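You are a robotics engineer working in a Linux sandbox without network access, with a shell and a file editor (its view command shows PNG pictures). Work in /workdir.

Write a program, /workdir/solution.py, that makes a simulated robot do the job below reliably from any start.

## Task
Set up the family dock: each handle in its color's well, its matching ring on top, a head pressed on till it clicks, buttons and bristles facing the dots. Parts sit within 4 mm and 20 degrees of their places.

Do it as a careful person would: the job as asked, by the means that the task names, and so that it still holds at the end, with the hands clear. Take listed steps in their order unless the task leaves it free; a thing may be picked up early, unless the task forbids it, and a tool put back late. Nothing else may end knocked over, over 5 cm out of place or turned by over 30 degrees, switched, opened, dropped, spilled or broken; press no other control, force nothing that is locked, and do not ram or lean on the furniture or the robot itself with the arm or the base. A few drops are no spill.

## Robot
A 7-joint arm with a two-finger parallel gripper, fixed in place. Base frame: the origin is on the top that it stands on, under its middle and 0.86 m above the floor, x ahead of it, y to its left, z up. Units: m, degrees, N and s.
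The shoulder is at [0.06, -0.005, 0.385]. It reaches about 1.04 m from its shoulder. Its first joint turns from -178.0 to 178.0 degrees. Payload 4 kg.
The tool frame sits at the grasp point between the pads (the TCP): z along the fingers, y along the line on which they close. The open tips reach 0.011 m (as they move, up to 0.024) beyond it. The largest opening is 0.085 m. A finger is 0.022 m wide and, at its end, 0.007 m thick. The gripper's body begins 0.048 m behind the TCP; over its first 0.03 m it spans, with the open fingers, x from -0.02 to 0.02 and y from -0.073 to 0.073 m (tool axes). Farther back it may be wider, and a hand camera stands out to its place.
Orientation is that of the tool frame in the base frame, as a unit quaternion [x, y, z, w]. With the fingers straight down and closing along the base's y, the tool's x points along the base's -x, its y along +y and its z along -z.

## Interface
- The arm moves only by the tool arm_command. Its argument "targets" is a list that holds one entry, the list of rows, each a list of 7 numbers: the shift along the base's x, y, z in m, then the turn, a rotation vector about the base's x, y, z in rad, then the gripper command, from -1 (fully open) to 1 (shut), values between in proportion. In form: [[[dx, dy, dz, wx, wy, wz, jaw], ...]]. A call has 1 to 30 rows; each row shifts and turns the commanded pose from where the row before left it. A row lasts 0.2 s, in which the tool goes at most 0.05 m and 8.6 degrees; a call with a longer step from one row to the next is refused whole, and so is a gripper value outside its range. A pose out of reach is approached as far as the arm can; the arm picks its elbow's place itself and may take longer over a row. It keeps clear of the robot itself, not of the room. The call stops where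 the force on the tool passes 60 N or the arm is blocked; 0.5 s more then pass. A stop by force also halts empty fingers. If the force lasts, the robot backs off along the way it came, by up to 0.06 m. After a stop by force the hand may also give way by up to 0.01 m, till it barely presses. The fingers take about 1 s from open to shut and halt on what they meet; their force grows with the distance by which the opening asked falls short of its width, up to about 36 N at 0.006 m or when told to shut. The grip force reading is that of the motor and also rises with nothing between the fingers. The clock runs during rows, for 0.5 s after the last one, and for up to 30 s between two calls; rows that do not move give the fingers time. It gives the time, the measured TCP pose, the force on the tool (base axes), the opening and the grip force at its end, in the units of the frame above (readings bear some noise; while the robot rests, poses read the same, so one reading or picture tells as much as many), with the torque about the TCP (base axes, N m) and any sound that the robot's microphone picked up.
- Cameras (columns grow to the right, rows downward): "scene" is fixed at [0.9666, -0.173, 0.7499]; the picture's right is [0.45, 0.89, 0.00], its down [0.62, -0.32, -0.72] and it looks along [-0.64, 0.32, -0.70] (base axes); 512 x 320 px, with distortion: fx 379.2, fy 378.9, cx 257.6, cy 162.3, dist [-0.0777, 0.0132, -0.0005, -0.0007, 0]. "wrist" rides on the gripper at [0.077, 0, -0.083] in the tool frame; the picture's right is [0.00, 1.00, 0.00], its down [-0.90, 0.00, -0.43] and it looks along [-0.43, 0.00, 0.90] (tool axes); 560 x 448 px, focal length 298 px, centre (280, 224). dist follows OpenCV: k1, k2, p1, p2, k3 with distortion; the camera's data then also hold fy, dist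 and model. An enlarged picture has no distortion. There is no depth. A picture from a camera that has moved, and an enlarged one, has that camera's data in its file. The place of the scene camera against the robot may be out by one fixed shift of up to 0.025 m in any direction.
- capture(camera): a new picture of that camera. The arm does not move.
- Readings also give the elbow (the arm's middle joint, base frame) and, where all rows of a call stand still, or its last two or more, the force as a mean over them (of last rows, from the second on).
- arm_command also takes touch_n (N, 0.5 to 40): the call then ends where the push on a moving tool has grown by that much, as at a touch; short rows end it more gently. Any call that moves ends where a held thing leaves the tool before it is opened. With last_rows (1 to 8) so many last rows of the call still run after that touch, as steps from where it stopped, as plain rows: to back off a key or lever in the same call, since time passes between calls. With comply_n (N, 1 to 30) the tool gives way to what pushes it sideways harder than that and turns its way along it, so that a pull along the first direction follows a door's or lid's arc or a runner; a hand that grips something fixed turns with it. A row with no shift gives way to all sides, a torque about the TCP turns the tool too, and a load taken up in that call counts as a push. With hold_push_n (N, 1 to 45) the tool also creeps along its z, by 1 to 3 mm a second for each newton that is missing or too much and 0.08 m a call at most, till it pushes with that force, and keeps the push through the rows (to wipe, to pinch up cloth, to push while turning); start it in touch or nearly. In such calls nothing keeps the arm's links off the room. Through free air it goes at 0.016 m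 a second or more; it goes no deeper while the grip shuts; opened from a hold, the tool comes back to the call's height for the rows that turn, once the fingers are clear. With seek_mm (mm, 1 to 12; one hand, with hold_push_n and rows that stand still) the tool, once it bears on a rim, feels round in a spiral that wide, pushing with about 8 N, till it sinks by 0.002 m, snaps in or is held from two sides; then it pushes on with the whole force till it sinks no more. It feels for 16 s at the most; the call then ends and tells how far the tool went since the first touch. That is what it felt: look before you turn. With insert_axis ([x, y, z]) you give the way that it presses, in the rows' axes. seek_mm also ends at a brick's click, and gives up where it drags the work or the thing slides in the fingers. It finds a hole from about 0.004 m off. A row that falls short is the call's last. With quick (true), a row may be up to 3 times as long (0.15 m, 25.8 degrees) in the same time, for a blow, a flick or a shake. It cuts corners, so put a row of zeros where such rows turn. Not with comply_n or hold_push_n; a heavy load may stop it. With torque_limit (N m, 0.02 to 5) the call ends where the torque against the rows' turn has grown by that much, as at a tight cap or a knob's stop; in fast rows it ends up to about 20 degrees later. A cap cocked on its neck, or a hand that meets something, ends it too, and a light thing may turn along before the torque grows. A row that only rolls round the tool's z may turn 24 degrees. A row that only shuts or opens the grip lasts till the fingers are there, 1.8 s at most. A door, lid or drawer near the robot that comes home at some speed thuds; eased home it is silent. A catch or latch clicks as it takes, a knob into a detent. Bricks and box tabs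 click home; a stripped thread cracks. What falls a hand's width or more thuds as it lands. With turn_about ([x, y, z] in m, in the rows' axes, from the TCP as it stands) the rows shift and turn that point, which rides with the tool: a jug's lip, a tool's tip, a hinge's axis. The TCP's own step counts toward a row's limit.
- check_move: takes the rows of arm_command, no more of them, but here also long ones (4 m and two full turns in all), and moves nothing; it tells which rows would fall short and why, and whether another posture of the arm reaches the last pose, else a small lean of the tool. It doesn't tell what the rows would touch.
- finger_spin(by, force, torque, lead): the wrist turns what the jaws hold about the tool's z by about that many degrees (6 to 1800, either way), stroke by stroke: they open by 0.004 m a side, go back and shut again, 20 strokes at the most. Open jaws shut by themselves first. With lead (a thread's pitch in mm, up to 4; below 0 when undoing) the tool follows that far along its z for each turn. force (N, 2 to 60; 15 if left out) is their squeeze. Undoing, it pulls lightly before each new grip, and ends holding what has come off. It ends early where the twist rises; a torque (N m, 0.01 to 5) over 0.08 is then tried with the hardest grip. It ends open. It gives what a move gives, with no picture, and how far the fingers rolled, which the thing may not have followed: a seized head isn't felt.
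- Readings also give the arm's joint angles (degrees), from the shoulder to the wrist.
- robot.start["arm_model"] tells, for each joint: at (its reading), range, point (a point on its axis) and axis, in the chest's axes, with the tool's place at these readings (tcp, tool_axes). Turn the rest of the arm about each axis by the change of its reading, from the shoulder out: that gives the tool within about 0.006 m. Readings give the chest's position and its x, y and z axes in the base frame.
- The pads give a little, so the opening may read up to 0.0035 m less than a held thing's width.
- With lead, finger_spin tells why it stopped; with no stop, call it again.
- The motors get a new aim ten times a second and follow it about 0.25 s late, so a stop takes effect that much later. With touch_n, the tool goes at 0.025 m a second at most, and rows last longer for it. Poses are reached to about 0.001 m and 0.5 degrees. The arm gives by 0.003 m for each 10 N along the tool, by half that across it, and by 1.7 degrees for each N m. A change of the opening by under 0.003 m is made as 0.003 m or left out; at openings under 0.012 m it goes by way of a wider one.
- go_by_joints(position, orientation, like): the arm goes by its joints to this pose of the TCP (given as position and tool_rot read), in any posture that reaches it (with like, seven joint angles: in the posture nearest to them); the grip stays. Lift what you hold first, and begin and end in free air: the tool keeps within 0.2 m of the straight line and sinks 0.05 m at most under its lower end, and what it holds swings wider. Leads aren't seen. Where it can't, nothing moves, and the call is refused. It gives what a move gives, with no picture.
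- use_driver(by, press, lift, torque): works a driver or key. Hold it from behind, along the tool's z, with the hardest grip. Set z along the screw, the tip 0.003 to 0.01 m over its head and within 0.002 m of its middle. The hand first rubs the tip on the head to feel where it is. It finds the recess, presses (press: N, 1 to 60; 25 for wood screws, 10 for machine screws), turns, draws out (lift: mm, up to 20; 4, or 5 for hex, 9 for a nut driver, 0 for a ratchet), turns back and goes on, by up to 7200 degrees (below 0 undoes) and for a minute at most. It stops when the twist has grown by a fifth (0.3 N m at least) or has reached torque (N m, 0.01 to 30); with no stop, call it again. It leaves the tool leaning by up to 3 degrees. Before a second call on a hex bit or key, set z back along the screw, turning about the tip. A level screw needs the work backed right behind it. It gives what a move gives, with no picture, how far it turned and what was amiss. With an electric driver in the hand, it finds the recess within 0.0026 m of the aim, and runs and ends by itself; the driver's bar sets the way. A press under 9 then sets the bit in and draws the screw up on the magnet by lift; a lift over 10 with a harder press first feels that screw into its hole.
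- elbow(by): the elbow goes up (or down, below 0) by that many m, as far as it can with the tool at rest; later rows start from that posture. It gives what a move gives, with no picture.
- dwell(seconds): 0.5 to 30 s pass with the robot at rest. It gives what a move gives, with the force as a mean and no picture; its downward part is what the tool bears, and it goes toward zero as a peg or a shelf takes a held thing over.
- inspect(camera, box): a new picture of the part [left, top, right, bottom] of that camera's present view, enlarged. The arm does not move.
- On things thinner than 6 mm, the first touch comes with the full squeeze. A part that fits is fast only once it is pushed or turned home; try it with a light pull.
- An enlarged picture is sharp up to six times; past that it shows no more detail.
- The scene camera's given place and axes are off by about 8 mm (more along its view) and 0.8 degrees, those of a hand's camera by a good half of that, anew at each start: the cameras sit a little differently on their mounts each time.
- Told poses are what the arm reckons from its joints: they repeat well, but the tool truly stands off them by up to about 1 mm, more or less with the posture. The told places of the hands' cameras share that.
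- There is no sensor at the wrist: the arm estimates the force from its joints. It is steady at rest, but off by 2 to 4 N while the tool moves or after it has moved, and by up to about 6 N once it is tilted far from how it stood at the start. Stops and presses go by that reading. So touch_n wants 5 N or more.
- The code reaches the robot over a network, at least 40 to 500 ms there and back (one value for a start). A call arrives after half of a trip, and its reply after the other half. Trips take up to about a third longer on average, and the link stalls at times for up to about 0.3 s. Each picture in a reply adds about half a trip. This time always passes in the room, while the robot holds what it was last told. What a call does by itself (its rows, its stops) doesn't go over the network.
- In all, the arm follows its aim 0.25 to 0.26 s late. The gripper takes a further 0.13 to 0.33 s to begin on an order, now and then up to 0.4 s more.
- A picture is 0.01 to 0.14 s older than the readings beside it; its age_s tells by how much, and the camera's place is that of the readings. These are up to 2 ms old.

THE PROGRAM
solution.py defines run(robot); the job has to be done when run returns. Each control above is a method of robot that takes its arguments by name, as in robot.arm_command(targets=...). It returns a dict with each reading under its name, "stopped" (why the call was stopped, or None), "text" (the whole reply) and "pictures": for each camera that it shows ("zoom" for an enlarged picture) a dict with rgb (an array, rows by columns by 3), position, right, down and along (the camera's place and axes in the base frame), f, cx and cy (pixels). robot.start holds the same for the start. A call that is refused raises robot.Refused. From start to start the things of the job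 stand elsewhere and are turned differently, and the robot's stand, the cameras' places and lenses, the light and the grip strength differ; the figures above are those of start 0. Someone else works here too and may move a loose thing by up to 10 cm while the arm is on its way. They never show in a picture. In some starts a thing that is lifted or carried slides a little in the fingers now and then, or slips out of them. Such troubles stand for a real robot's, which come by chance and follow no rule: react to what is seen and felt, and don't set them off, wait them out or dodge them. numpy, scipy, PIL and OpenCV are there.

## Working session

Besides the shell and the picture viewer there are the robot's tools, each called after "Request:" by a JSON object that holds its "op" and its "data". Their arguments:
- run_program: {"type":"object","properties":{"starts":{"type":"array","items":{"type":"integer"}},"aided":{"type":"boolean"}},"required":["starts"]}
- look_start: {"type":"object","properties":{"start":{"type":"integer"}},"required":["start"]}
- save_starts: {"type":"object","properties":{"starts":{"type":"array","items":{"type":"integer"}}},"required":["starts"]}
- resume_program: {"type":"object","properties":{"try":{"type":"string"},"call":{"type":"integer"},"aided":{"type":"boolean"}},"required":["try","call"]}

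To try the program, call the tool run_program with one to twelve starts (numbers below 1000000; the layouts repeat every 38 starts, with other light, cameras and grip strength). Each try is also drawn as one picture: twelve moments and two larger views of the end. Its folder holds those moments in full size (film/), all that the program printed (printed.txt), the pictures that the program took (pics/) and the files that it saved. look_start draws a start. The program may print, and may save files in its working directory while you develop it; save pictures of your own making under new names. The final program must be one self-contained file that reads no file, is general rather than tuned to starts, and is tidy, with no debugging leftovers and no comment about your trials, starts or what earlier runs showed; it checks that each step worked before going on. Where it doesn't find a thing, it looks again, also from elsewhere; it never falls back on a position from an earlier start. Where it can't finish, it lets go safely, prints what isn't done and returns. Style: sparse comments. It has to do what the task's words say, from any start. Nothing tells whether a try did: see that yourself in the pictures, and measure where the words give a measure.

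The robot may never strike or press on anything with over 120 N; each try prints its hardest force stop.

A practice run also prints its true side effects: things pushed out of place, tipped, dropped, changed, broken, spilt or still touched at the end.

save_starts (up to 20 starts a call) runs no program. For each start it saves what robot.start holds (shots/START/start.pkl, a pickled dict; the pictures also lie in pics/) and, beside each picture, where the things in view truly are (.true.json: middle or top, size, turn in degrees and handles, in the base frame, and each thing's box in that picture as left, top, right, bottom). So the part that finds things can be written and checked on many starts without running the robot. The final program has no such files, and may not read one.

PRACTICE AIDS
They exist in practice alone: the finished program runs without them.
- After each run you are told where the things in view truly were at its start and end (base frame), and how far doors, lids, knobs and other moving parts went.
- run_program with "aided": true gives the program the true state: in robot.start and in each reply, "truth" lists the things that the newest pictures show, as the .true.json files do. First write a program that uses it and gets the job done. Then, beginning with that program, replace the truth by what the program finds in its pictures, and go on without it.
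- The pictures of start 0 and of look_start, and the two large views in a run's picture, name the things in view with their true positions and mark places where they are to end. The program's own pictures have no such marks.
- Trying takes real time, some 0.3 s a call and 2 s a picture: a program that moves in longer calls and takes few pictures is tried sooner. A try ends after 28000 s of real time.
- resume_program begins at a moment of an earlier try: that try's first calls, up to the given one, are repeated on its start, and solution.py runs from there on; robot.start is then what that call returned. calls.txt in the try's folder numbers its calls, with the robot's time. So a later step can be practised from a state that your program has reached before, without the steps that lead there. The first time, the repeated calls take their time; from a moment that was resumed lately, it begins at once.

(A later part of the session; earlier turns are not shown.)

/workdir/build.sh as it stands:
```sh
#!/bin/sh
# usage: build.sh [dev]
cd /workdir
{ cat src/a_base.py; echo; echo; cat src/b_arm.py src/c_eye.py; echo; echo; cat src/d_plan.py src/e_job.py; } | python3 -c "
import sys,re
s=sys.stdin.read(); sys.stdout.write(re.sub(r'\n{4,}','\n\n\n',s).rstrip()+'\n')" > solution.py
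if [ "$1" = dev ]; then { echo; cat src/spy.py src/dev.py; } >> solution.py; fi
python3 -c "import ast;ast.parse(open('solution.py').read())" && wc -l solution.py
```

```bash
cd /workdir && cat src/e_job.py
```

```text
# ---------------------------------------------------------------- the job

KINDS = list(PROFILES)
LEAST_QUALITY = {'handle': 0.5, 'ring': 0.6, 'head': 0.75}
# Heights over its seat at which a part may first touch, and under which it has gone in; the touch's force.
ENTRIES = {'handle': (22, 12, 10), 'ring': (26, 3.5, 8), 'head': (18, 16, 6)}
NUDGES = np.array([(0, 0), (1.6, 0), (-1.6, 0), (0, 1.4), (0, -1.4), (3.2, 0), (-3.2, 0), (1.6, 1.4), (-1.6, -1.4),
                   (1.6, -1.4), (-1.6, 1.4)]) @ [X, Y]
# Views of the dock as yaw, pitch and distance; places of the camera with yaw and pitch for finding parts.
DOCK_VIEWS = [(-90, 0, 280), (-25, 15, 330), (50, 0, 280), (130, 10, 330), (-90, -10, 340)]
LOOKOUTS = [((0, -50, 420), -90, 10), ((-170, -50, 420), -90, 10), ((190, -50, 420), -90, 10),
            ((-140, 150, 400), 90, 15), ((120, 150, 400), 90, 15), ((-140, -230, 400), -90, 15),
            ((140, -230, 400), -90, 15), ((-290, 60, 380), 150, 20), ((330, 20, 380), 0, 15),
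            ((0, 110, 360), 0, 20), ((-60, -130, 330), 0, 10), ((330, -180, 400), -60, 20)]
TOO_HIGH, TURNED = 'is not all the way down', 'does not face its dot'
SPOTS = np.array([(x, y, 0.0) for y in (-160, -225) for x in (60, 0, 120, -60, 180, -120, 240)])


class Job:
    def __init__(self, robot):
        self.robot = robot
        self.arm = Arm(robot)
        self.eye = Eye(robot, self.arm)
        self.board = self.colours = None
        self.parts = [Part(kind, 'white' if kind == 'head' else colour) for kind in KINDS for colour in HUES]
        self.held = self.hold = self.grasp = None
        self.tries, self.failures = collections.Counter(), collections.Counter()

    def placed(self, *without):
        return [part for part in self.parts if part.pose and part is not self.held and part not in without]

    def stack(self, well):
        return [part for part in self.parts if part.well == well]

    def room(self, *without):
        return Room(self.board, self.placed(*without))

    def seat(self, kind, well):
        return self.board @ Pose([*WELLS[well, :2], SEATS[kind]])

    def free_spots(self, part):
        return [spot for spot in self.board @ SPOTS
                if all(other.distance_to(spot) > 50 + part.length / 3 for other in self.placed(part))][:3]

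    # Moving and looking

    def go(self, goal):
        """Travels with the hand and what it holds above everything else."""
        top = max([170] + [part.ends(part.pose)[:, 2].max() for part in self.placed()])
        turns = [Pose([0, 0, 0], pose.R) for pose in (self.arm.aim, goal)]
        lows = [(tool @ hand_points(40, 0))[:, 2].min() for tool in turns]
        lows += [self.held.lowest(tool @ self.hold) for tool in turns if self.held]
        self.arm.travel(goal, top - min(lows) + 22)

    def look_from(self, point, yaw, pitch, distance=0):
        """Takes the camera to the point on the board, or to that distance from it; tells whether it could."""
        room = self.room()
        for swivel in (0, 20, -20, 45, -45):
            tool = within_reach(self.eye.vantage(self.board @ point, self.board.R @ downward(yaw + swivel, pitch), distance))
            if room.cost(tool, 60, 60) < 8:
                self.arm.opening = 60
                try:
                    self.go(tool)
                    return True
                except (Trouble, self.robot.Refused) as trouble:
                    print(f'A view was left out: {trouble}')
        return False

    def dock_guesses(self):
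        yield spot_dock(View(self.robot.start['pictures']['scene']), SHOULDER, 850)
        for around_base in (30, 70, -10, -50, -85):
            self.go(Pose(SHOULDER + turn(Z, around_base) @ [370, 0, 10], downward(around_base, 30)))
            view = self.eye.glance()
            yield spot_dock(view, view.cast(view.size / 2, DOCK_TOP), 400)

    def find_dock(self):
        """Finds the dock and its colours, and how the camera sits on the hand."""
        for self.board in filter(None, self.dock_guesses()):
            if not self.look_from(*LOOKOUTS[0]):
                continue
            self.board = spot_dock(self.eye.glance(), self.board @ WELLS.mean(0), 200)
            views = [self.eye.zoom(self.board @ np.r_[WELLS, DOTS], 22) for way in DOCK_VIEWS
                     if self.board and self.look_from(WELLS.mean(0), *way)]
            if len(views) > 2:
                slack = np.r_[30, 30, 1, 1e-3, 1e-3, 5, 6, 6, 6, 0.6, 0.6, 0.6]
                self.board, fix, share = fit_dock(views, self.board, slack, (18, 18, 2, 1.2, 0.8))
                if share > 0.7:
                    self.eye.fix, self.colours = fix, well_colours(views, self.board)
                    return
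        raise Trouble('the dock was not found')

    def observe(self, part, guess):
        """Takes a close look at the guess and notes the part's pose; tells whether it is there."""
        view = self.eye.zoom(part.ends(guess), 22)
        pose, quality = identify(part, guess, view, self.board)
        if quality < LEAST_QUALITY[part.kind] or self.is_another(part, pose, view):
            part.forget()
            return False
        faced = part.kind != 'ring' and facing(part, pose, view)
        if part.faced and np.abs(part.ends(pose) - part.ends(part.pose)).max() < 6:
            faced = faced or Pose(pose.p, swing(part.pose.axis, pose.axis) @ part.pose.R)
        part.pose, part.faced = faced or pose, bool(faced)
        return True

    def is_another(self, part, pose, view):
        return any(view.apart(pose @ (part.length / 2 * Z), other.centre) < 12
                   for other in self.placed(part) if str(other) == str(part))

    def guesses(self, part, view):
        """Where the part may be in the view, those on or near the board first."""
        ranked = []
        for score, pose in sightings(part, view, self.board):
            x, y, _ = self.board.inv() @ pose @ (part.length / 2 * Z)
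            if -370 < y < 240 and abs(x) < 560:
                ranked.append((score - 0.002 * np.hypot(max(abs(x) - 290, 0), max(abs(y) - 125, 0)), pose))
        ranked = sorted((entry for entry in ranked if entry[0] > 0.2), key=lambda entry: -entry[0])
        yield from (pose for pose in distinct(ranked, 12 + part.length / 3) if not self.is_another(part, pose, view))

    def search(self, wanted):
        """Looks from one place after another till the wanted parts are found."""
        for lookout in LOOKOUTS:
            missing = [part for part in wanted if not part.pose]
            if missing and self.look_from(*lookout):
                view, pools = self.eye.glance(), {}
                for part in missing:
                    pool = pools.setdefault(str(part), self.guesses(part, view))
                    for guess in itertools.islice(pool, 3):
                        if self.observe(part, guess):
                            break

    def find_face(self, part):
        """Goes round an upright part till its button or bristles show."""
        mark = self.board.inv() @ part.pose @ mark_of(part.kind)[0].mean(0)
        for yaw in (-90, 0, 90, 180, -45, 45, 135, -135):
            if self.look_from(mark, yaw, -15, 260):
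                view = self.eye.zoom(part.ends(part.pose), 16)
                faced = facing(part, upright_fit(part, part.pose, view)[0], view)
                if faced:
                    part.pose, part.faced = Pose(part.pose.p, faced.R), True
                    return
        raise Trouble(f'the face of the {part} does not show')

    # Handling

    def plan(self, part, well, like=None, without=()):
        """The grasp for putting the part into the well, or, with no well, for setting it aside."""
        here = self.room(part, *without)
        if well is None:
            there, endings = here, functools.partial(puttings, part, self.free_spots(part), self.board)
        elif part.tilt < 15:
            there, endings = self.room(part, *self.stack(well)), functools.partial(seatings, part, self.seat(part.kind, well))
        else:
            return NO_GRASP
        return plan_grasp(part, self.board, here, there, endings, like)

    def approach(self, part, well):
        """Hovers over the part and looks again, till the grasp fits what is there."""
        grasp = self.plan(part, well)
        for _ in range(5):
            if not grasp.tool:
                break
            hover = next(grasp.tool + h * Z for h in (75, 60, 45, 30) if strain(grasp.tool + h * Z) < np.inf)
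            part.failed_grasps.append(grasp.tool)
            self.arm.opening = grasp.opening
            self.go(hover)
            if not self.observe(part, part.pose):
                raise Trouble(f'the {part} is no longer where it was')
            part.failed_grasps.pop()
            if well is not None and part.kind != 'ring' and part.tilt < 15 and not part.faced:
                self.find_face(part)
            grasp = self.plan(part, well, hover)
            if grasp.tool and degrees_apart(self.arm.aim, grasp.tool) < 20 and np.hypot(*(self.arm.aim.p - grasp.tool.p)[:2]) < 15:
                return grasp
        raise Trouble(f'the hand cannot get at the {part}')

    def pick(self, part, well=None):
        arm, grasp = self.arm, self.approach(part, well)
        part.failed_grasps.append(grasp.tool)
        arm.opening = grasp.opening
        arm.move(Pose([*grasp.tool.p[:2], arm.aim.p[2]], grasp.tool.R))
        if arm.lower(grasp.tool.p[2]) > 2.5:
            raise Trouble(f'something is in the way at the {part}')
        arm.grip(0)
        self.held, self.hold, self.grasp = part, gripped(part, grasp, arm.pose), grasp._replace(tool=arm.aim)
        part.well = None
        self.check_grip()
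        arm.rise(32)
        self.check_grip()
        part.failed_grasps.clear()

    def check_grip(self):
        if abs(self.arm.width - self.grasp.width) > 3.5:
            raise Trouble(f'the {self.held} does not sit right in the fingers')

    def measure_hold(self):
        """Looks how the part sits in the fingers now; tells whether it could be made out."""
        view = self.eye.zoom(self.held.ends(self.arm.pose @ self.hold), 12)
        hold, quality = in_hand(self.held, self.hold, view)
        if quality > 0.3:
            self.hold = hold
        return quality > 0.3

    def release(self):
        arm = self.arm
        self.held = None
        arm.grip(self.grasp.opening)
        arm.move(arm.aim + -15 * arm.aim.axis, 15)
        arm.rise(65)

    def set_down(self):
        """Puts the held part on a free spot: upright or flat if the grasp allows it."""
        part, arm, room = self.held, self.arm, self.room()
        spots = self.free_spots(part)
        tool = best_of(puttings(part, spots, self.board, self.hold), room, self.grasp)[1]
        if not tool:
            raise Trouble(f'there is no room for the {part}')
        self.go(tool + 45 * Z)
        self.measure_hold()
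        tool = min((option[1] for option in puttings(part, spots, self.board, self.hold)), default=tool,
                   key=lambda option: np.linalg.norm(option.p - tool.p) + 3 * degrees_apart(option, tool))
        arm.move(Pose([*tool.p[:2], arm.aim.p[2]], tool.R))
        arm.lower(tool.p[2] - (0 if part.kind == 'ring' else 3), 8)
        pose = arm.pose @ self.hold
        self.release()
        part.pose = Pose([*pose.p[:2], self.board.p[2]], self.board.R) if part.kind == 'ring' else pose
        part.faced, part.flaw = False, None
        self.observe(part, part.pose)

    def set_aside(self, part):
        if not self.plan(part, None).tool:
            near = sorted((other for other in self.placed(part) if other.well is None or len(self.stack(other.well)) == 1),
                          key=lambda other: other.distance_to(part.centre))
            blocker = next((other for other in near[:3] if self.plan(part, None, without=[other]).tool), None)
            if blocker:
                self.pick(blocker)
                self.set_down()
        self.pick(part)
        self.set_down()

    # Seating

    def sight_seat(self, kind, well):
        """The seat of the held part as the camera sees it from over the well."""
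        tip = self.seat(kind, well).p + ENTRIES[kind][0] * Z
        view = self.eye.zoom(np.array([tip, tip - (22 if kind == 'handle' else 42) * Z]), 22)
        self.board = track_dock(view, self.board) or self.board
        seat = self.seat(kind, well)
        if kind == 'handle':
            return seat
        handle, foot = self.stack(well)[0], self.seat('handle', well)
        top = handle.section(124.9, 144, 'white')
        pose, quality = fit(top, aligned(top, foot, view, 4)[1], view, np.r_[3, 3, [1e-3] * 4])
        if quality > 0.7:
            return seat + (pose.p - foot.p)
        if upright_fit(handle.section(0, 118, handle.colour), foot, view)[1] < 0.25:
            handle.forget()
            raise Trouble(f'the {handle} is not in its well')
        return seat

    def insert(self, kind, tool):
        """Lowers the held part into place; where it stands on an edge, tries a little to the side."""
        arm, (entry, inside_below, touch) = self.arm, ENTRIES[kind]
        for nudge in NUDGES:
            goal = tool + nudge @ tool.R.T * (X + Y)
            arm.move(goal + (entry + 8) * Z)
            for _ in range(2):
                if arm.lower(goal.p[2] - 6, touch) - 6 < inside_below:
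                    return
            arm.move(goal + (entry + 8) * Z)
            self.check_grip()
        raise Trouble(f'the {self.held} does not go in')

    def press(self, floor, most):
        """Pushes down step by step till it clicks, the force is reached or the tool is at the floor."""
        arm = self.arm
        start, clicked = arm.force[2], False
        for _ in range(15):
            stop = arm.follow([arm.aim + -3 * Z])
            clicked = 'snap' in arm.heard
            if stop or clicked or arm.force[2] - start > most or arm.pose.p[2] < floor:
                break
        arm.move(Pose([*arm.aim.p[:2], arm.pose.p[2] + 1], arm.aim.R))
        return clicked

    def press_top(self, part):
        """Pushes a head home with the shut fingertips."""
        arm = self.arm
        top = np.r_[part.pose.p[:2], self.seat('head', part.well).p[2] + part.length]
        tool = Pose(top + tip_reach(0) * Z, downward(azimuth(arm.aim.R[:, 0])))
        self.go(tool + 25 * Z)
        arm.grip(0)
        arm.lower(tool.p[2] - 3, 8)
        self.press(tool.p[2] - 4, 48)
        arm.rise(25)
        arm.grip(40)

    def install(self, part, well):
        arm, kind = self.arm, part.kind
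        self.pick(part, well)
        tool = best_of(seatings(part, self.seat(kind, well), self.hold), self.room(*self.stack(well)), self.grasp)[1]
        if not tool:
            raise Trouble(f'the {part} cannot be seated as it is held')
        self.go(tool + (ENTRIES[kind][0] + 45) * Z)
        self.check_grip()
        if not self.measure_hold():
            raise Trouble(f'the {part} has shifted in the fingers')
        seat = self.sight_seat(kind, well)
        R = swing(tool.R @ self.hold.axis, Z) @ tool.R
        tool = Pose(seat.p - R @ self.hold.p, R)
        self.insert(kind, tool)
        clicked = kind != 'head' or self.press(tool.p[2] - 3, 40)
        self.release()
        part.pose, part.well = seat, well
        self.check(part)
        if kind == 'head' and part.pose and (not clicked or part.flaw == TOO_HIGH):
            self.press_top(part)
            self.check(part)
        if part.well is None or part.flaw:
            raise Trouble(f'the {part} {part.flaw or "is not in its seat"}')

    def check(self, part):
        """Looks at a seated part and notes what is wrong with it."""
        shown = part.section(0, 118, part.colour) if part.kind == 'handle' else part
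        view = self.eye.zoom(part.ends(part.pose), 16)
        pose, quality = upright_fit(shown, part.pose, view)
        if quality < 0.25:
            part.forget()
            return
        part.flaw = None
        if pose.p[2] - self.seat(part.kind, part.well).p[2] > 4:
            part.pose, part.flaw = pose, TOO_HIGH
        if part.kind != 'ring':
            faced = facing(part, pose, view)
            if faced:
                part.pose, part.faced = Pose(part.pose.p, faced.R), True
            else:
                self.find_face(part)
            if angle(part.pose.R[:, 1], self.board.R[:, 1]) > 14:
                part.flaw = TURNED

    # The order of things

    def clear_the_way(self):
        """Sets aside the rings that the handles would block once they are docked."""
        docked = [Part('handle', colour, self.seat('handle', well)) for well, colour in enumerate(self.colours)]
        for ring in (part for part in self.placed() if part.kind == 'ring' and part.pose):
            room = Room(self.board, docked + [part for part in self.placed(ring) if part.kind != 'handle'])
            endings = functools.partial(puttings, ring, self.free_spots(ring), self.board)
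            later = plan_grasp(ring, self.board, room, room, endings).cost
            for _ in range(3):
                if later < 15 or not ring.pose or self.plan(ring, None).cost >= later - 8:
                    break
                if self.attempt(self.set_aside, ring):
                    break

    def next_task(self):
        """The kind of part and the well to see to next, or None."""
        tasks = []
        for well in range(len(WELLS)):
            stack = self.stack(well)
            kinds = [part.kind for part in stack]
            redo = bool(stack and stack[-1].flaw and len(stack) < len(KINDS))
            if kinds == KINDS[:len(kinds)] and len(kinds) - redo < len(KINDS):
                tasks.append((KINDS[len(kinds) - redo], well))
        tasks = [task for task in tasks if self.tries[task] < 14]
        return min(tasks, default=None, key=lambda task: (KINDS.index(task[0]), self.failures[task],
                                                          -task[1] if task[0] == 'head' else task[1]))

    def advance(self, kind, well):
        """Does the next thing that gets a part of that kind into the well."""
        fitting = [part for part in self.parts if part.kind == kind and part.well in (None, well)
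                   and part.colour in ('white', self.colours[well])]
        if not any(part.pose for part in fitting):
            self.search(fitting)
        found = [part for part in fitting if part.pose]
        if not found:
            self.tries[kind, well] += 6
            raise Trouble(f'the {fitting[0]} was not found')
        cost, part = min(((self.plan(part, well).cost, part) for part in found), key=lambda pair: pair[0])
        stray = next((other for other in self.placed(part) if other.well is None
                      and other.distance_to(self.seat(kind, well).p) < other.radius + BORE_RADIUS), None)
        if stray and kind == 'handle':
            self.set_aside(stray)
        elif cost < 25 or cost < self.plan(part, None).cost + 10:
            self.install(part, well)
        else:
            self.set_aside(part)

    def let_go(self):
        """Empties the hand without dropping anything, and draws it back."""
        arm, part = self.arm, self.held
        if part:
            arm.grip(0)
        if not part:
            arm.rise(60)
        elif arm.width < 2.5:
            self.release()
            for other in self.parts:
                if other.well is None:
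                    other.forget()
        elif np.hypot(*(arm.pose.p - self.grasp.tool.p)[:2]) < 5 and degrees_apart(arm.pose, self.grasp.tool) < 5:
            arm.lower(self.grasp.tool.p[2], 8)
            self.release()
        else:
            self.measure_hold()
            self.set_down()

    def attempt(self, action, *arguments):
        """Runs the action and tells whether it worked; if not, frees the hand and looks for what went astray."""
        known = self.placed()
        try:
            action(*arguments)
            return True
        except (Trouble, self.robot.Refused) as trouble:
            print(f'Trouble: {trouble}')
        for _ in range(4):
            try:
                self.let_go()
                break
            except (Trouble, self.robot.Refused) as trouble:
                print(f'Trouble in letting go: {trouble}')
        else:
            if self.held:
                self.held.forget()
                self.arm.lower(self.board.p[2], 8)
                self.release()
        self.search(known)
        return False

    def review(self):
        """Looks the whole dock over from the front."""
        for part in self.placed():
            if part.well is not None:
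                if not self.look_from(WELLS.mean(0) + 80 * Z, -90, -15, 330):
                    return
                self.check(part)

    def work(self):
        self.find_dock()
        self.search(self.parts)
        self.clear_the_way()
        for _ in range(3):
            while task := self.next_task():
                self.tries[task] += 1
                self.failures[task] += not self.attempt(self.advance, *task)
            self.attempt(self.review)
            if not self.next_task():
                break

    def report(self):
        open_points = [f'the {part} {part.flaw or "is not in place"}' for part in self.parts if part.well is None or part.flaw]
        print('Not done: ' + '; '.join(open_points) if open_points else 'The dock is set up.')


def run(robot):
    job = Job(robot)
    try:
        job.work()
    except (Trouble, robot.Refused) as trouble:
        print(f'Stopped: {trouble}')
    job.report()
```

```bash
cd /workdir && ./build.sh dev && ls runs | tail -5
```

```text
1581 solution.py
013_start22
013_start26
013_start29
013_start31
013_start9
```

Request:
{"op": "run_program", "data": {"starts": [0,3], "aided": true}}

```text
start 0: the program ran to its end; ended at 502 s after 383 calls; force stops 0; side effects: none; picture: runs/014_start0/film.png
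truly, at the start (base frame, m): pink brush handle middle [0.31, 0.15, 0.084], turned 0.0 degrees; pink marker ring middle [0.689, 0.215, 0.016], turned -45.0 degrees; blue brush handle middle [0.31, 0.245, 0.084], turned 0.0 degrees; blue marker ring middle [0.335, 0.088, 0.01], turned 128.0 degrees; green brush handle middle [0.245, 0.245, 0.084], turned 0.0 degrees; green marker ring middle [0.611, 0.167, 0.016], turned 127.0 degrees; purple brush handle middle [0.245, 0.15, 0.084], turned 0.0 degrees; purple marker ring middle [0.391, 0.089, 0.011], turned 170.0 degrees; new brush head middle [0.65, 0.128, 0.05], turned 0.0 degrees; new brush head middle [0.715, 0.128, 0.05], turned 0.0 degrees; new brush head middle [0.65, 0.272, 0.05], turned 0.0 degrees; new brush head middle [0.715, 0.272, 0.05], turned 0.0 degrees
truly, at the end (base frame, m): pink brush handle middle [0.395, 0.235, 0.094], turned 0.0 degrees; pink marker ring middle [0.396, 0.235, 0.144], turned -150.0 degrees; blue brush handle middle [0.451, 0.234, 0.094], turned -2.0 degrees; blue marker ring middle [0.451, 0.235, 0.144], turned 52.0 degrees; green brush handle middle [0.507, 0.234, 0.094], turned -3.0 degrees; green marker ring middle [0.508, 0.234, 0.144], turned 127.0 degrees; purple brush handle middle [0.564, 0.234, 0.094], turned -7.0 degrees; purple marker ring middle [0.565, 0.235, 0.144], turned 55.0 degrees; new brush head middle [0.507, 0.233, 0.186], turned 3.0 degrees; new brush head middle [0.452, 0.233, 0.186], turned 3.0 degrees; new brush head middle [0.65, 0.272, 0.05], turned 0.0 degrees; new brush head middle [0.564, 0.233, 0.186], turned -2.0 degrees; family dock middle [0.48, 0.228, 0.028], turned 0.0 degrees; toothbrush parts board middle [0.48, 0.195, 0.015],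 turned 0.0 degrees; shaker start key middle [0.435, 0.36, 0.035], slid to -0.0 (shut 0.0, open 0.003); shaker cradle middle [0.452, 0.405, 0.049], turned to -0.0 degrees (shut 0.0, open 8.0)
truly, parts that move: shaker start key slides from 0 (shut) to 3 (open) mm: -0 at the start, -0 to -0 on the way, -0 at the end; shaker cradle turns from 0 (shut) to 8 (open) degrees: -0 at the start, -0 to -0 on the way, -0 at the end; charger switch turns from 0 (shut) to 50 (open) degrees: -0 at the start, -0 to -0 on the way, -0 at the end; nail lamp timer key slides from 0 (shut) to 3 (open) mm: -0 at the start, -0 to -0 on the way, -0 at the end; brush washer key slides from 0 (shut) to 3 (open) mm: -0 at the start, -0 to -0 on the way, -0 at the end
ther than a row can; nothing moved
Trouble in letting go: row 1 steps farther than a row can; nothing moved
Trouble in letting go: row 1 steps farther than a row can; nothing moved
Trouble in letting go: row 1 steps farther than a row can; nothing moved
Trouble: the hand cannot get at the white head
Trouble in letting go: row 1 steps farther than a row can; nothing moved
Trouble in letting go: row 1 steps farther than a row can; nothing moved
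Trouble in letting go: row 1 steps farther than a row can; nothing moved
Trouble in letting go: row 1 steps farther than a row can; nothing moved
Trouble: the hand cannot get at the white head
Trouble in letting go: row 1 steps farther than a row can; nothing moved
Trouble in letting go: row 1 steps farther than a row can; nothing moved
Trouble in letting go: row 1 steps farther than a row can; nothing moved
Trouble in letting go: row 1 steps farther than a row can; nothing moved
Trouble: the hand cannot get at the white head
Trouble in letting go: row 1 steps farther than a row can; nothing moved
Trouble in letting go: row 1 steps farther than a row can; nothing moved
Trouble in letting go: row 1 steps farther than a row can; nothing moved
Trouble in letting go: row 1 steps farther than a row can; nothing moved
Trouble: the hand cannot get at the white head
Trouble in letting go: row 1 steps farther than a row can; nothing moved
Trouble in letting go: row 1 steps farther than a row can; nothing moved
Trouble in letting go: row 1 steps farther than a row can; nothing moved
Trouble in letting go: row 1 steps farther than a row can; nothing moved
Trouble: the hand cannot get at the white head
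Trouble in letting go: row 1 steps farther than a row can; nothing moved
Trouble in letting go: row 1 steps farther than a row can; nothing moved
Trouble in letting go: row 1 steps farther than a row can; nothing moved
Trouble in letting go: row 1 steps farther than a row can; nothing moved
Trouble: the hand cannot get at the white head
Trouble in letting go: row 1 steps farther than a row can; nothing moved
Trouble in letting go: row 1 steps farther than a row can; nothing moved
Trouble in letting go: row 1 steps farther than a row can; nothing moved
Trouble in letting go: row 1 steps farther than a row can; nothing moved
Trouble: the face of the blue handle does not show
Not done: the pink handle is not all the way down; the blue handle is not all the way down; the white head does not face its dot; the white head is not in place

start 3: the program crashed; ended at 341 s after 258 calls; force stops 0; side effects: none; picture: runs/014_start3/film.png
truly, at the start (base frame, m): pink brush handle middle [0.31, 0.2, 0.084], turned 0.0 degrees; pink marker ring middle [0.645, 0.236, 0.016], turned 121.0 degrees; blue brush handle middle [0.31, 0.295, 0.084], turned 0.0 degrees; blue marker ring middle [0.397, 0.165, 0.016], turned 162.0 degrees; green brush handle middle [0.245, 0.295, 0.084], turned 0.0 degrees; green marker ring middle [0.591, 0.166, 0.016], turned -16.0 degrees; purple brush handle middle [0.245, 0.2, 0.084], turned 0.0 degrees; new brush head middle [0.65, 0.178, 0.05], turned 0.0 degrees; new brush head middle [0.715, 0.178, 0.05], turned 0.0 degrees; new brush head middle [0.65, 0.322, 0.05], turned 0.0 degrees; new brush head middle [0.715, 0.322, 0.05], turned 0.0 degrees; family dock middle [0.48, 0.278, 0.028], turned 0.0 degrees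; toothbrush parts board middle [0.48, 0.245, 0.015], turned 0.0 degrees
truly, at the end (base frame, m): pink brush handle middle [0.396, 0.285, 0.094], turned -3.0 degrees; pink marker ring middle [0.396, 0.285, 0.144], turned 136.0 degrees; blue brush handle middle [0.451, 0.284, 0.094], turned -8.0 degrees; blue marker ring middle [0.452, 0.284, 0.144], turned -157.0 degrees; green brush handle middle [0.507, 0.284, 0.094], turned -6.0 degrees; green marker ring middle [0.507, 0.285, 0.144], turned 152.0 degrees; purple brush handle middle [0.563, 0.285, 0.094], turned -4.0 degrees; purple marker ring middle [0.564, 0.285, 0.144], turned -35.0 degrees; new brush head middle [0.563, 0.283, 0.186], turned 8.0 degrees; new brush head middle [0.507, 0.283, 0.186], turned 8.0 degrees; new brush head middle [0.65, 0.321, 0.05], turned 0.0 degrees; new brush head middle [0.452, 0.283, 0.186], turned 5.0 degrees; family dock middle [0.48, 0.278, 0.028], turned 0.0 degrees; toothbrush parts board middle [0.48, 0.245, 0.015], turned 0.0 degrees; shaker start key middle [0.435, 0.41, 0.035], slid to -0.0 (shut 0.0, open 0.003); shaker cradle middle [0.452, 0.455, 0.049], turned to -0.0 degrees (shut 0.0, open 8.0)
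truly, parts that move: shaker start key slides from 0 (shut) to 3 (open) mm: -0 at the start, -0 to -0 on the way, -0 at the end; brush washer key slides from 0 (shut) to 3 (open) mm: -0 at the start, -0 to -0 on the way, -0 at the end; shaker cradle turns from 0 (shut) to 8 (open) degrees: -0 at the start, -0 to -0 on the way, -0 at the end; charger switch turns from 0 (shut) to 50 (open) degrees: -0 at the start, -0 to -0 on the way, -0 at the end
Traceback (most recent call last):
  File "solution.py", line 1579, in run
    try: _run(Spy(robot))
         ~~~~^^^^^^^^^^^^
  File "solution.py", line 1478, in run
    job.work()
    ~~~~~~~~^^
  File "solution.py", line 1465, in work
    self.failures[task] += not self.attempt(self.advance, *task)
                               ~~~~~~~~~~~~^^^^^^^^^^^^^^^^^^^^^
  File "solution.py", line 1432, in attempt
    action(*arguments)
    ~~~~~~^^^^^^^^^^^^
  File "solution.py", line 1404, in advance
    elif cost < 25 or cost < self.plan(part, None).cost + 10:
                             ~~~~~~~~~^^^^^^^^^^^^
  File "solution.py", line 1174, in plan
    return plan_grasp(part, self.board, here, there, endings, like)
  File "solution.py", line 1015, in plan_grasp
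    known[key] = best_of(endings(hold), there, grasp)[0]
                         ~~~~~~~^^^^^^
  File "solution.py", line 978, in puttings
    ways = [(0, off, 0)] * (off < 62) + [(30, off - 90, 0.5)] * (off > 45)
           ~~~~~~~~~~~~~~^~~~~~~~~~~~
TypeError: can't multiply sequence by non-int of type 'numpy.bool'
```

```bash
cd /workdir && head -c 22000 runs/014_start0/log.txt
```

```text
0  find_dock
19    find_dock -> [479.8 195.4  -0.3] -0.3 fix [-1.7 -1.3 -7.8] [-0.3 -0.1  0.1] ['pink', 'blue', 'green', 'purple']
19  search [12]
23   identify pink handle q0.53 c[-169.7  -45.3   84. ] t0 y-0 | true d[ 0.1 -1.   0.3] t0 y0
23   facing None
24   identify blue handle q0.72 c[-169.7   49.6   84. ] t0 y0 | true d[-0.3 -0.8  0.3] t0 y0
24   facing 4
25   identify green handle q0.82 c[-234.7   49.5   84. ] t0 y-0 | true d[-0.3 -1.2  0.3] t0 y0
25   facing 4
26   identify purple handle q0.88 c[-234.5  -45.4   84. ] t0 y-0 | true d[-0.  -1.3  0.3] t0 y0
26   facing None
27   identify pink ring q0.89 c[208.7  20.1  16. ] t0 y0 | true d[0.4 0.6 0.3] t0 y-45
28   identify blue ring q0.99 c[-144.  -107.3   11.1] t49 y3 | true d[-0.3 -0.9 -0.9] t49 y128
29   identify green ring q0.96 c[130.9 -27.9  16. ] t0 y0 | true d[0.5 0.2 0.3] t0 y127
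30   identify purple ring q0.98 c[ -88.3 -106.2   11.3] t53 y2 | true d[ 0.1 -0.6 -0.1] t53 y170
31   identify white head q1.00 c[234.8 -65.9  49.5] t0 y0 | true d[ 0.8 -0.3  0.8] t0 y0
31   facing 0
32   identify white head q1.00 c[234.8  78.   49.5] t0 y0 | true d[-0.  -0.2  0.8] t0 y0
32   facing 2
33   identify white head q1.00 c[169.8 -65.9  49.5] t0 y0 | true d[ 0.7 -0.6  0.8] t0 y0
33   facing 2
34   identify white head q1.00 c[-235.9   89.3   38.3] t15 y60 | true d[405.7 -11.8  12. ] t0 y0
34   facing None
34  clear_the_way
34  install pink handle 0
37    identify pink handle q0.64 c[-169.5  -46.5   84. ] t0 y-0 | true d[-0.1  0.2  0.3] t0 y0
37    facing 0
37     approach -> cost 1 yaw -45 lean 0 open 40.0 at [-0.   0.  41.1] q[ 32.  19.   2. 131.  -1.  30. -75.]
39     lower -> -1.2 side [-0.5 -0.2] F[-0.3  0.7  1.2] w40.3
40     grip -> 0 w23.9
43   measure_hold
44    in_hand pink handle q0.66 d[-0.8 -0.   0.1] a0.4 c[-84.5  39.7 160. ] t0 y0 | true d[0.5 0.5 0.3] t0 y0
44   sight_seat handle 0
47     lower -> 5.8 side [0.2 0.2] F[-0.5 -0.7  0.3] w23.9
48     grip -> 40.0 w39.9
50   check pink handle
51    upright_fit pink handle q0.94 d[-0.5  0.3  0.9] c[-84.   39.9  94.9] t1 y0 | true d[-0.7 -0.1 -0.7] t0 y0
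51    facing 2
51  install blue handle 1
54    identify blue handle q0.91 c[-169.6   49.4   84. ] t0 y4 | true d[-0.1  0.1  0.3] t0 y0
54    facing 4
54     approach -> cost 4 yaw -41 lean 0 open 40.0 at [-0.   0.  41.1] q[ 45.  24.   1. 121.  -1.  35. -84.]
56     lower -> -0.1 side [0.6 0.5] F[-0.4 -1.   0.1] w39.9
57     grip -> 0 w23.9
60   measure_hold
61    in_hand blue handle q0.84 d[-0.8  0.4  0.1] a0.6 c[-28.2  39.4 161.1] t1 y0 | true d[-0.5 -0.4  0.2] t0 y-4
61   sight_seat handle 1
64     lower -> 5.8 side [0.1 0.6] F[-1.1 -0.5  1.6] w23.9
65     grip -> 40.0 w39.9
67   check blue handle
68    upright_fit blue handle q0.92 d[-0.9  0.3  1. ] c[-28.4  39.8  95. ] t1 y0 | true d[-0.5  1.  -0.8] t0 y-4
68    facing 0
68  install green handle 2
71    identify green handle q0.92 c[-235.    48.6   84. ] t0 y4 | true d[0.  0.2 0.3] t0 y0
71    facing 4
71     approach -> cost 4 yaw -41 lean 0 open 40.0 at [-0.   0.  41.1] q[ 55.  20.   2. 129.  -2.  31. -92.]
73     lower -> -0.3 side [0.7 0.3] F[-0.4 -0.1  0.8] w39.9
74     grip -> 0 w23.9
77   measure_hold
78    in_hand green handle q0.92 d[-0.4  0.7 -0.2] a0.6 c[ 28.4  40.1 161.1] t1 y0 | true d[-0.3 -0.   0.1] t1 y-4
78   sight_seat handle 2
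81     lower -> 6.1 side [0.5 0.4] F[-0.3  0.1  0. ] w23.9
82     grip -> 40.0 w39.9
84   check green handle
85    upright_fit green handle q0.93 d[0.1 0.6 0.9] c[28.6 40.2 94.9] t1 y0 | true d[ 0.   0.6 -0.7] t0 y-4
85    facing 0
85  install purple handle 3
88    identify purple handle q0.84 c[-234.6  -46.2   84. ] t0 y-0 | true d[-0.3 -0.1  0.3] t0 y0
88    facing None
88    find_face purple handle
91     upright_fit purple handle q0.88 d[-0.4 -0.6  0.4] c[-234.8  -47.    84.4] t0 y-0 | true d[-0.2  0.6 -0.1] t0 y0
91     facing 4
94    identify purple handle q0.77 c[-234.4  -45.9   84. ] t0 y4 | true d[-0.6 -0.4  0.3] t0 y0
94    facing None
94     approach -> cost 12 yaw 49 lean 8 open 40.0 at [ 5.4 -0.  40.8] q[ 27.  19. -16. 134.  10.  35.  -2.]
96     lower -> -1.2 side [ 0.2 -0.1] F[-0.4  0.6  0. ] w39.9
97     grip -> 0 w23.9
100   measure_hold
101    in_hand purple handle q0.96 d[-0.8 -0.7  0.6] a0.5 c[ 83.4  39.3 159.3] t1 y0 | true d[0.3 0.6 1. ] t1 y-4
101   sight_seat handle 3
104     lower -> 5.5 side [0.3 0.3] F[ 0.8 -0.2  0. ] w23.9
105     grip -> 40.0 w39.9
107   check purple handle
108    upright_fit purple handle q0.98 d[-1.  -1.6 -0.1] c[84.  39.6 93.8] t1 y-0 | true d[0.7 0.4 0.4] t0 y-4
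108    facing None
108    find_face purple handle
111     upright_fit purple handle q0.94 d[0.5 0.2 0.6] c[84.5 39.7 94.6] t0 y0 | true d[ 0.1  0.3 -0.3] t0 y-4
111     facing -2
111  install pink ring 0
114    identify pink ring q0.73 c[209.1  21.   16. ] t0 y0 | true d[-0.4 -0.4  0.3] t0 y-45
114     approach -> cost 0 yaw 60 lean 0 open 32.0 at [ 0.  -0.  21.5] q[16. 66. -8. 51.  9. 64. 22.]
116     lower -> 0.8 side [-0.2 -0.2] F[0.4 0.2 0.3] w31.9
117     grip -> 0 w21.7
120   measure_hold
121    in_hand pink ring q0.95 d[0.5 0.  0.3] a0.0 c[-84.   40.  215.4] t0 y-105 | true d[-0.3  0.1  0.8] t0 y-150
121   sight_seat ring 0
122    top q0.96 c[-84.8  39.2  94. ] t0 y-0 | true d[-0.5 -0.1  0.3] t0 y0
124     lower -> 5.7 side [0.2 0. ] F[-1.1 -1.2  0.9] w21.7
125     grip -> 32.0 w31.5
127   check pink ring
128    upright_fit pink ring q0.81 d[-0.2 -0.1 -0.2] c[-85.   39.1 143.8] t0 y0 | true d[-0.3 -0.   0.5] t0 y-150
128  set_aside blue ring
131    identify blue ring q1.00 c[-144.  -108.9   11.1] t49 y3 | true d[-0.6  0.7 -0.8] t49 y128
131     approach -> cost 27 yaw -93 lean 14 open 32.0 at [-6.  -0.  21.2] q[  48.   47.   26.  117.   -9.   42. -111.]
133     lower -> -0.3 side [ 0.2 -0.5] F[-0.8  0.2  0.8] w31.5
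134     grip -> 0 w22.0
135   set_down
138    measure_hold
139     in_hand blue ring q0.90 d[-0.  -0.1  1.2] a0.7 c[  60.7 -160.    51.7] t17 y101 | true d[-1.  -0.2  0.5] t17 y-142
141      lower -> -0.3 side [ 0.  -0.2] F[-1.6 -2.4 -0.8] w22.0
142      grip -> 32.0 w31.9
145    identify blue ring q0.97 c[  60.3 -160.9    4. ] t0 y-0 | true d[-0.6 -0.3  0.3] t0 y-144
145  install blue ring 1
148    identify blue ring q0.41 c[  60.  -160.7    4. ] t0 y0 | true d[-0.3 -0.5  0.3] t0 y-144
148    !! Trouble the blue ring is no longer where it was
148  let_go
149  search [12]
154   identify blue ring q0.51 c[  58.6 -160.8    4. ] t0 y-0 | true d[ 1.1 -0.4  0.3] t0 y-144
155   identify blue ring q0.21 c[-33.5   9.8  41.6] t58 y-155 | true d[  93.2 -170.9  -37.4] t0 y-144
159   identify blue ring q0.99 c[  57.9 -161.4    4. ] t0 y-0 | true d[1.8 0.2 0.3] t0 y-144
159  install green ring 2
162    identify green ring q0.99 c[131.3 -27.7  16. ] t0 y0 | true d[-0.3 -0.1  0.3] t0 y127
162     approach -> cost 0 yaw -45 lean 0 open 32.0 at [ 0.  -0.  21.5] q[ 11.  55. -10.  77.  11.  49. -55.]
164     lower -> -0.3 side [ 0.5 -0.2] F[-0.7 -0.6  0.7] w31.9
165     grip -> 0 w22.0
168   measure_hold
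169    in_hand green ring q0.95 d[0.  0.  0.2] a0.1 c[ 28.1  39.6 214.8] t0 y0 | true d[-0.4  0.1  0.4] t0 y127
169   sight_seat ring 2
170    top q0.98 c[28.9 40.4 94. ] t0 y-0 | true d[0.  0.2 0.3] t0 y-4
172     lower -> 5.6 side [0.2 0.5] F[-0.5 -0.3 -0.2] w22.0
173     grip -> 32.0 w31.9
175   check green ring
176    upright_fit green ring q0.84 d[-0.   0.4 -0.1] c[ 28.9  40.8 143.9] t0 y0 | true d[ 0.  -0.2  0.4] t0 y127
176  set_aside purple ring
179    identify purple ring q1.00 c[ -87.4 -106.4   11.3] t52 y1 | true d[-0.8 -0.6  0. ] t52 y169
179     approach -> cost 30 yaw 92 lean 8 open 32.0 at [ 6.   0.  19.2] q[  2.  42. -26. 124.  53.  31.  20.]
181     lower -> -0.6 side [-0.1  0. ] F[ 0.3 -1.3 -0.4] w31.9
182     grip -> 0 w20.9
183   set_down
185    measure_hold
186     in_hand purple ring q0.90 d[-0.7  0.1  1.6] a0.7 c[  -1.2 -159.9   54.3] t20 y-90 | true d[0.3 0.3 1. ] t21 y69
188      lower -> -0.1 side [-0.3 -0.7] F[ 1.1  1.5 -0.4] w20.9
189      grip -> 32.0 w31.5
192    identify purple ring q0.96 c[   2.1 -159.3    4. ] t0 y0 | true d[-0.   0.8  0.3] t0 y73
192  install purple ring 3
195    identify purple ring q0.99 c[   2.2 -159.2    4. ] t0 y0 | true d[-0.1  0.6  0.3] t0 y73
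195     approach -> cost 0 yaw -30 lean 0 open 32.0 at [ 0.  -0.  21.5] q[ -1.  43.  -8. 111.  12.  27. -31.]
197     lower -> -0.2 side [ 0.1 -0.2] F[-1.3 -0.3 -0.9] w31.5
198     grip -> 0 w21.7
201   measure_hold
202    in_hand purple ring q0.97 d[-0.1  0.   0.4] a0.1 c[ 84.   40.1 214.7] t0 y-15 | true d[-0.1 -0.1  0.6] t0 y59
202   sight_seat ring 3
203    top q0.96 c[84.8 39.9 94. ] t0 y-0 | true d[ 0.2 -0.3  0.3] t0 y-4
205     lower -> 5.8 side [1.1 0.2] F[-1.  -0.4  0.2] w21.7
206     grip -> 32.0 w31.5
208   check purple ring
209    upright_fit purple ring q0.85 d[ 0.3 -0.5 -0. ] c[ 85.2  39.4 144. ] t0 y0 | true d[-0.1  0.2  0.3] t0 y58
209  install blue ring 1
212    identify blue ring q0.99 c[  60.3 -160.4    4. ] t0 y0 | true d[-0.2 -1.1  0.3] t0 y-144
212     approach -> cost 0 yaw 120 lean 0 open 32.0 at [-0.   0.  21.5] q[-18.  54. -36.  99.  45.  43.  78.]
214     lower -> -1.0 side [ 0.1 -0.3] F[-1.1 -0.4  0.1] w31.5
215     grip -> 0 w22.0
219   measure_hold
220    in_hand blue ring q0.97 d[0.2 0.  0.5] a0.1 c[-27.6  39.5 212.9] t0 y-165 | true d[-0.3  0.5  0.3] t0 y51
220   sight_seat ring 1
221    top q0.98 c[-28.5  40.3  94. ] t0 y-0 | true d[-0.5  0.6  0.3] t0 y-4
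223     lower -> 5.4 side [0.5 0.2] F[-0.6  0.5  0.2] w22.0
224     grip -> 32.0 w31.9
226   check blue ring
227    upright_fit blue ring q0.87 d[ 0.2  0.3 -0.2] c[-28.3  40.5 143.8] t0 y0 | true d[0.3 0.4 0.5] t0 y51
227  install white head 3
230    identify white head q1.00 c[234.6  79.5  49.5] t0 y2 | true d[ 0.3 -1.2  0.8] t0 y0
230    facing -2
230     approach -> cost 0 yaw -77 lean 0 open 30.0 at [ 0. -0. -7.] q[ 24.  74.   7.  30.  -7.  76. -94.]
232     lower -> -0.6 side [-0.  -0.1] F[ 0.5 -0.4  0.2] w29.3
233     grip -> 0 w15.6
236   measure_hold
237    in_hand white head q0.92 d[-0.1  0.1  0.9] a0.1 c[ 83.6  39.4 248.1] t0 y-0 | true d[ 0.5 -1.9  1.2] t0 y2
237   sight_seat head 3
238    top q0.98 c[84.8 39.7 94. ] t0 y0 | true d[ 0.5 -0.1  0.3] t0 y-4
240     lower -> 16.9 side [0.4 0. ] F[-0.6 -0.9 -1.8] w15.6
240   press 176.13 40
248    # None snap [-2.8, -1.2, 16.5]
249     press -> True z-0.4 7.9:-2 6.2:0 6.0:4 5.4:8 4.9:12 4.4:15 3.5:19 -1.4:16 -0.4:-2
250     grip -> 30.0 w30.4
252   check white head
253    upright_fit white head q0.98 d[-0.3 -0.8 -0.2] c[ 84.8  39.1 185.3] t1 y-0 | true d[ 0.5 -1.5  1. ] t0 y-2
253    facing -6
253  install white head 2
256    identify white head q1.00 c[170.9 -65.8  49.5] t0 y2 | true d[-0.1 -1.2  0.8] t0 y0
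256    facing -2
256     approach -> cost 1 yaw -47 lean 0 open 30.0 at [-0.  0. -7.] q[ 12.  57.  -1.  70.   1.  53. -56.]
258     lower -> 0.7 side [-0.2  0.2] F[-0.7  0.   0.2] w30.4
259     grip -> 0 w16.0
262   measure_hold
263    in_hand white head q0.94 d[0.  0.3 0.2] a0.1 c[ 27.7  39.6 248.6] t0 y0 | true d[ 0.6 -1.2  0.7] t2 y2
263   sight_seat head 2
264    top q0.99 c[29.  40.3 94. ] t0 y0 | true d[-0.   0.3  0.3] t0 y-4
266     lower -> 19.0 side [0.3 0.7] F[-0.6 -0.1  2. ] w16.0
266   press 176.42 40
275    # None snap [-1.8, -1.8, 24.4]
276     press -> True z-0.9 0.1:-0 15.2:0 80.1:-1 12.2:6 11.3:10 5.6:5 5.7:11 5.3:14 4.8:18 4.4:22 4.0:26 -0.7:24 -0.9:0
277     grip -> 30.0 w30.0
279   check white head
280    upright_fit white head q0.41 d[ -0.7   2.  -12.5] c[ 28.4  41.1 172.9] t2 y-0 | true d[-0.4 -3.5 13.3] t1 y3
280    facing -62
280   !! Trouble the white head does not face its dot
280  let_go
281  search [12]
281  install white head 1
284    identify white head q1.00 c[235.5 -65.1  49.5] t0 y-0 | true d[-0.  -1.3  0.8] t0 y0
284    facing 0
284     approach -> cost 1 yaw -45 lean 0 open 30.0 at [-0.  0. -7.] q[ 12.  65.   2.  50.  -2.  65. -55.]
286     lower -> -1.1 side [0.3 0.5] F[-0.8 -1.   0.6] w30.0
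287     grip -> 0 w16.3
290   measure_hold
291    in_hand white head q0.96 d[-0.2  0.4  1.5] a0.1 c[-29.   39.3 246.8] t0 y0 | true d[ 1.  -0.9  1.5] t2 y1
291   sight_seat head 1
292    top q0.99 c[-28.4  40.2  94. ] t0 y0 | true d[-0.4  0.6  0.3] t0 y-4
294     lower -> 15.8 side [0.  0.7] F[ 0.3  0.3 -1.3] w16.3
294   press 175.90 40
301    # None snap [-0.2, -0.6, 15.1]
302     press -> True z0.1 -0.6:0 15.3:-1 80.0:1 8.4:1 7.0:4 4.9:6 3.9:10 3.6:14 3.0:18 -1.6:15 0.1:-2
303     grip -> 30.0 w30.0
305   check white head
306    upright_fit white head q1.00 d[-0.3 -1.3  0.1] c[-28.1  39.5 185.6] t1 y-0 | true d[ 0.4 -1.8  0.6] t1 y3
306    facing 2
306  set_aside white head
306    !! Trouble the hand cannot get at the white head
306  let_go
307  search [12]
307  set_aside white head
307    !! Trouble the hand cannot get at the white head
307  let_go
308  search [12]
308  set_aside white head
308    !! Trouble the hand cannot get at the white head
308  let_go
309  search [12]
309  set_aside white head
309    !! Trouble the hand cannot get at the white head
309  let_go
310  search [12]
310  set_aside white head
310    !! Trouble the hand cannot get at the white head
310  let_go
311  search [12]
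311  set_aside white head
311    !! Trouble the hand cannot get at the white head
311  let_go
312   !! Refused row 1 steps farther than a row can; nothing moved
312  let_go
313   !! Refused row 1 steps farther than a row can; nothing moved
313  let_go
314   !! Refused row 1 steps farther than a row can; nothing moved
314  let_go
315   !! Refused row 1 steps farther than a row can; nothing moved
315  search [12]
315  set_aside white head
315    !! Trouble the hand cannot get at the white head
315  let_go
316   !! Refused row 1 steps farther than a row can; nothing moved
316  let_go
317   !! Refused row 1 steps farther than a row can; nothing moved
317  let_go
318   !! Refused row 1 steps farther than a row can; nothing moved
318  let_go
319   !! Refused row 1 steps farther than a row can; nothing moved
319  search [12]
319  set_aside white head
319    !! Trouble the hand cannot get at the white head
319  let_go
320   !! Refused row 1 steps farther than a row can; nothing moved
320  let_go
321   !! Refused row 1 steps farther than a row can; nothing moved
321  let_go
322   !! Refused row 1 steps farther than a row can; nothing moved
322  let_go
323   !! Refused row 1 steps farther than a row can; nothing moved
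323  search [12]
323  set_aside white head
323    !! Trouble the hand cannot get at the white head
323  let_go
324   !! Refused row 1 steps farther than a row can; nothing moved
324  let_go
325   !! Refused row 1 steps farther than a row can; nothing moved
325  let_go
326   !! Refused row 1 steps farther than a row can; nothing moved
326  let_go
327   !! Refused row 1 steps farther than a row can; nothing moved
327  search [12]
327  set_aside white head
327    !! Trouble the hand cannot get at the white head
327  let_go
328   !! Refused row 1 steps farther than a row can; nothing moved
328  let_go
329   !! Refused row 1 steps farther than a row can; nothing moved
329  let_go
330   !! Refused row 1 steps farther than a row can; nothing moved
330  let_go
331   !! Refused row 1 steps farther than a row can; nothing moved
331  search [12]
331  set_aside white head
331    !! Trouble the hand cannot get at the white head
331  let_go
332   !! Refused row 1 steps farther than a row can; nothing moved
332  let_go
333   !! Refused row 1 steps farther than a row can; nothing moved
333  let_go
334   !! Refused row 1 steps farther than a row can; nothing moved
334  let_go
335   !! Refused row 1 steps farther than a row can; nothing moved
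335  search [12]
335  set_aside white head
335    !! Trouble the hand cannot get at the white head
335  let_go
336   !! Refused row 1 steps farther than a row can; nothing moved
336  let_go
337   !! Refused row 1 steps farther than a row can; nothing moved
337  let_go
338   !! Refused row 1 steps farther than a row can; nothing moved
338  let_go
339   !! Refused row 1 steps farther than a row can; nothing moved
339  search [12]
339  set_aside white head
339    !! Trouble the hand cannot get at the white head
339  let_go
340   !! Refused row 1 steps farther than a row can; nothing moved
340  let_go
341   !! Refused row 1 steps farther than a row can; nothing moved
341  let_go
342   !! Refused row 1 steps farther than a row can; nothing moved
342  let_go
343   !! Refused row 1 steps farther than a row can; nothing moved
343  search [12]
343  set_aside white head
343    !! Trouble the hand cannot get at the white head
343  let_go
344   !! Refused row 1 steps farther than a row can; nothing moved
344  let_go
345   !! Refused row 1 steps farther than a row can; nothing moved
345  let_go
346   !! Refused row 1 steps farther than a row can; nothing moved
346  let_go
347   !! Refused row 1 steps farther than a row can; nothing moved
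347  search [12]
347  review
349   check pink handle
350    upright_fit pink handle q0.72 d[ 0.9 -1.2  9.4] c[-83.6  39.6 103.3] t1 y2 | true d[-1.2 -0.2 -9.1] t0 y0
350    facing None
350    find_face pink handle
353     upright_fit pink handle q0.72 d[-1.   0.8 -9.2] c[-84.   39.4  94.2] t0 y2 | true d[-0.8  0.1  0.1] t0 y0
353     facing 0
355   check blue handle
356    upright_fit blue handle q0.61 d[-0.6 -2.   7.8] c[-28.5  39.3 101.8] t1 y-0 | true d[-0.3 -0.6 -7.6] t0 y-2
356    facing None
356    find_face blue handle
359     upright_fit blue handle q0.42 d[ 0.4 -0.5 -0.7] c[-28.3  39.6 101.1] t2 y-0 | true d[-0.5 -0.9 -6.8] t0 y-2
359     facing None
362     upright_fit blue handle q0.29 d[-1.2  0.9  1.6] c[-30.1  39.3 103.5] t0 y-0 | true d[ 1.3 -0.6 -9.2] t0 y-2
362     facing None
365     upright_fit blue handle q0.55 d[ 1.6  0.9 -6.2] c[-27.9  39.4  95.6] t1 y-0 | true d[-0.9 -0.7 -1.3] t0 y-2
365     facing None
368     upright_fit blue handle q0.29 d[ 1.1  1.3 -0.2] c[-27.3  39.6 101.7] t0 y-0 | true d[-1.4 -0.9 -7.4] t0 y-2
368     facing None
372     upright_fit blue handle q0.50 d[-0.7  0.9 -1.1] c[-29.8  40.3 100.7] t1 y-0 | true d[ 1.1 -1.5 -6.4] t0 y-2
372     facing None
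375     upright_fit blue handle q0.52 d[-1.5 -0.2 -7.6] c[-29.2  38.7  94.2] t1 y-0 | true d[ 0.4 -0.   0.1] t0 y-2
375     facing None
378     upright_fit blue handle q0.53 d[ 1.8  0.1 -6.3] c[-28.   38.9  95.6] t1 y-0 | true d[-0.8 -0.2 -1.3] t0 y-2
378     facing None
382     upright_fit blue handle q0.45 d[-0.8 -0.8 -0.6] c[-28.4  39.3 101.2] t2 y-0 | true d[-0.4 -0.6 -6.9] t0 y-2
382     facing None
382     !! Trouble the face of the blue handle does not show
382  let_go
383  search [12]
cpu 36
```

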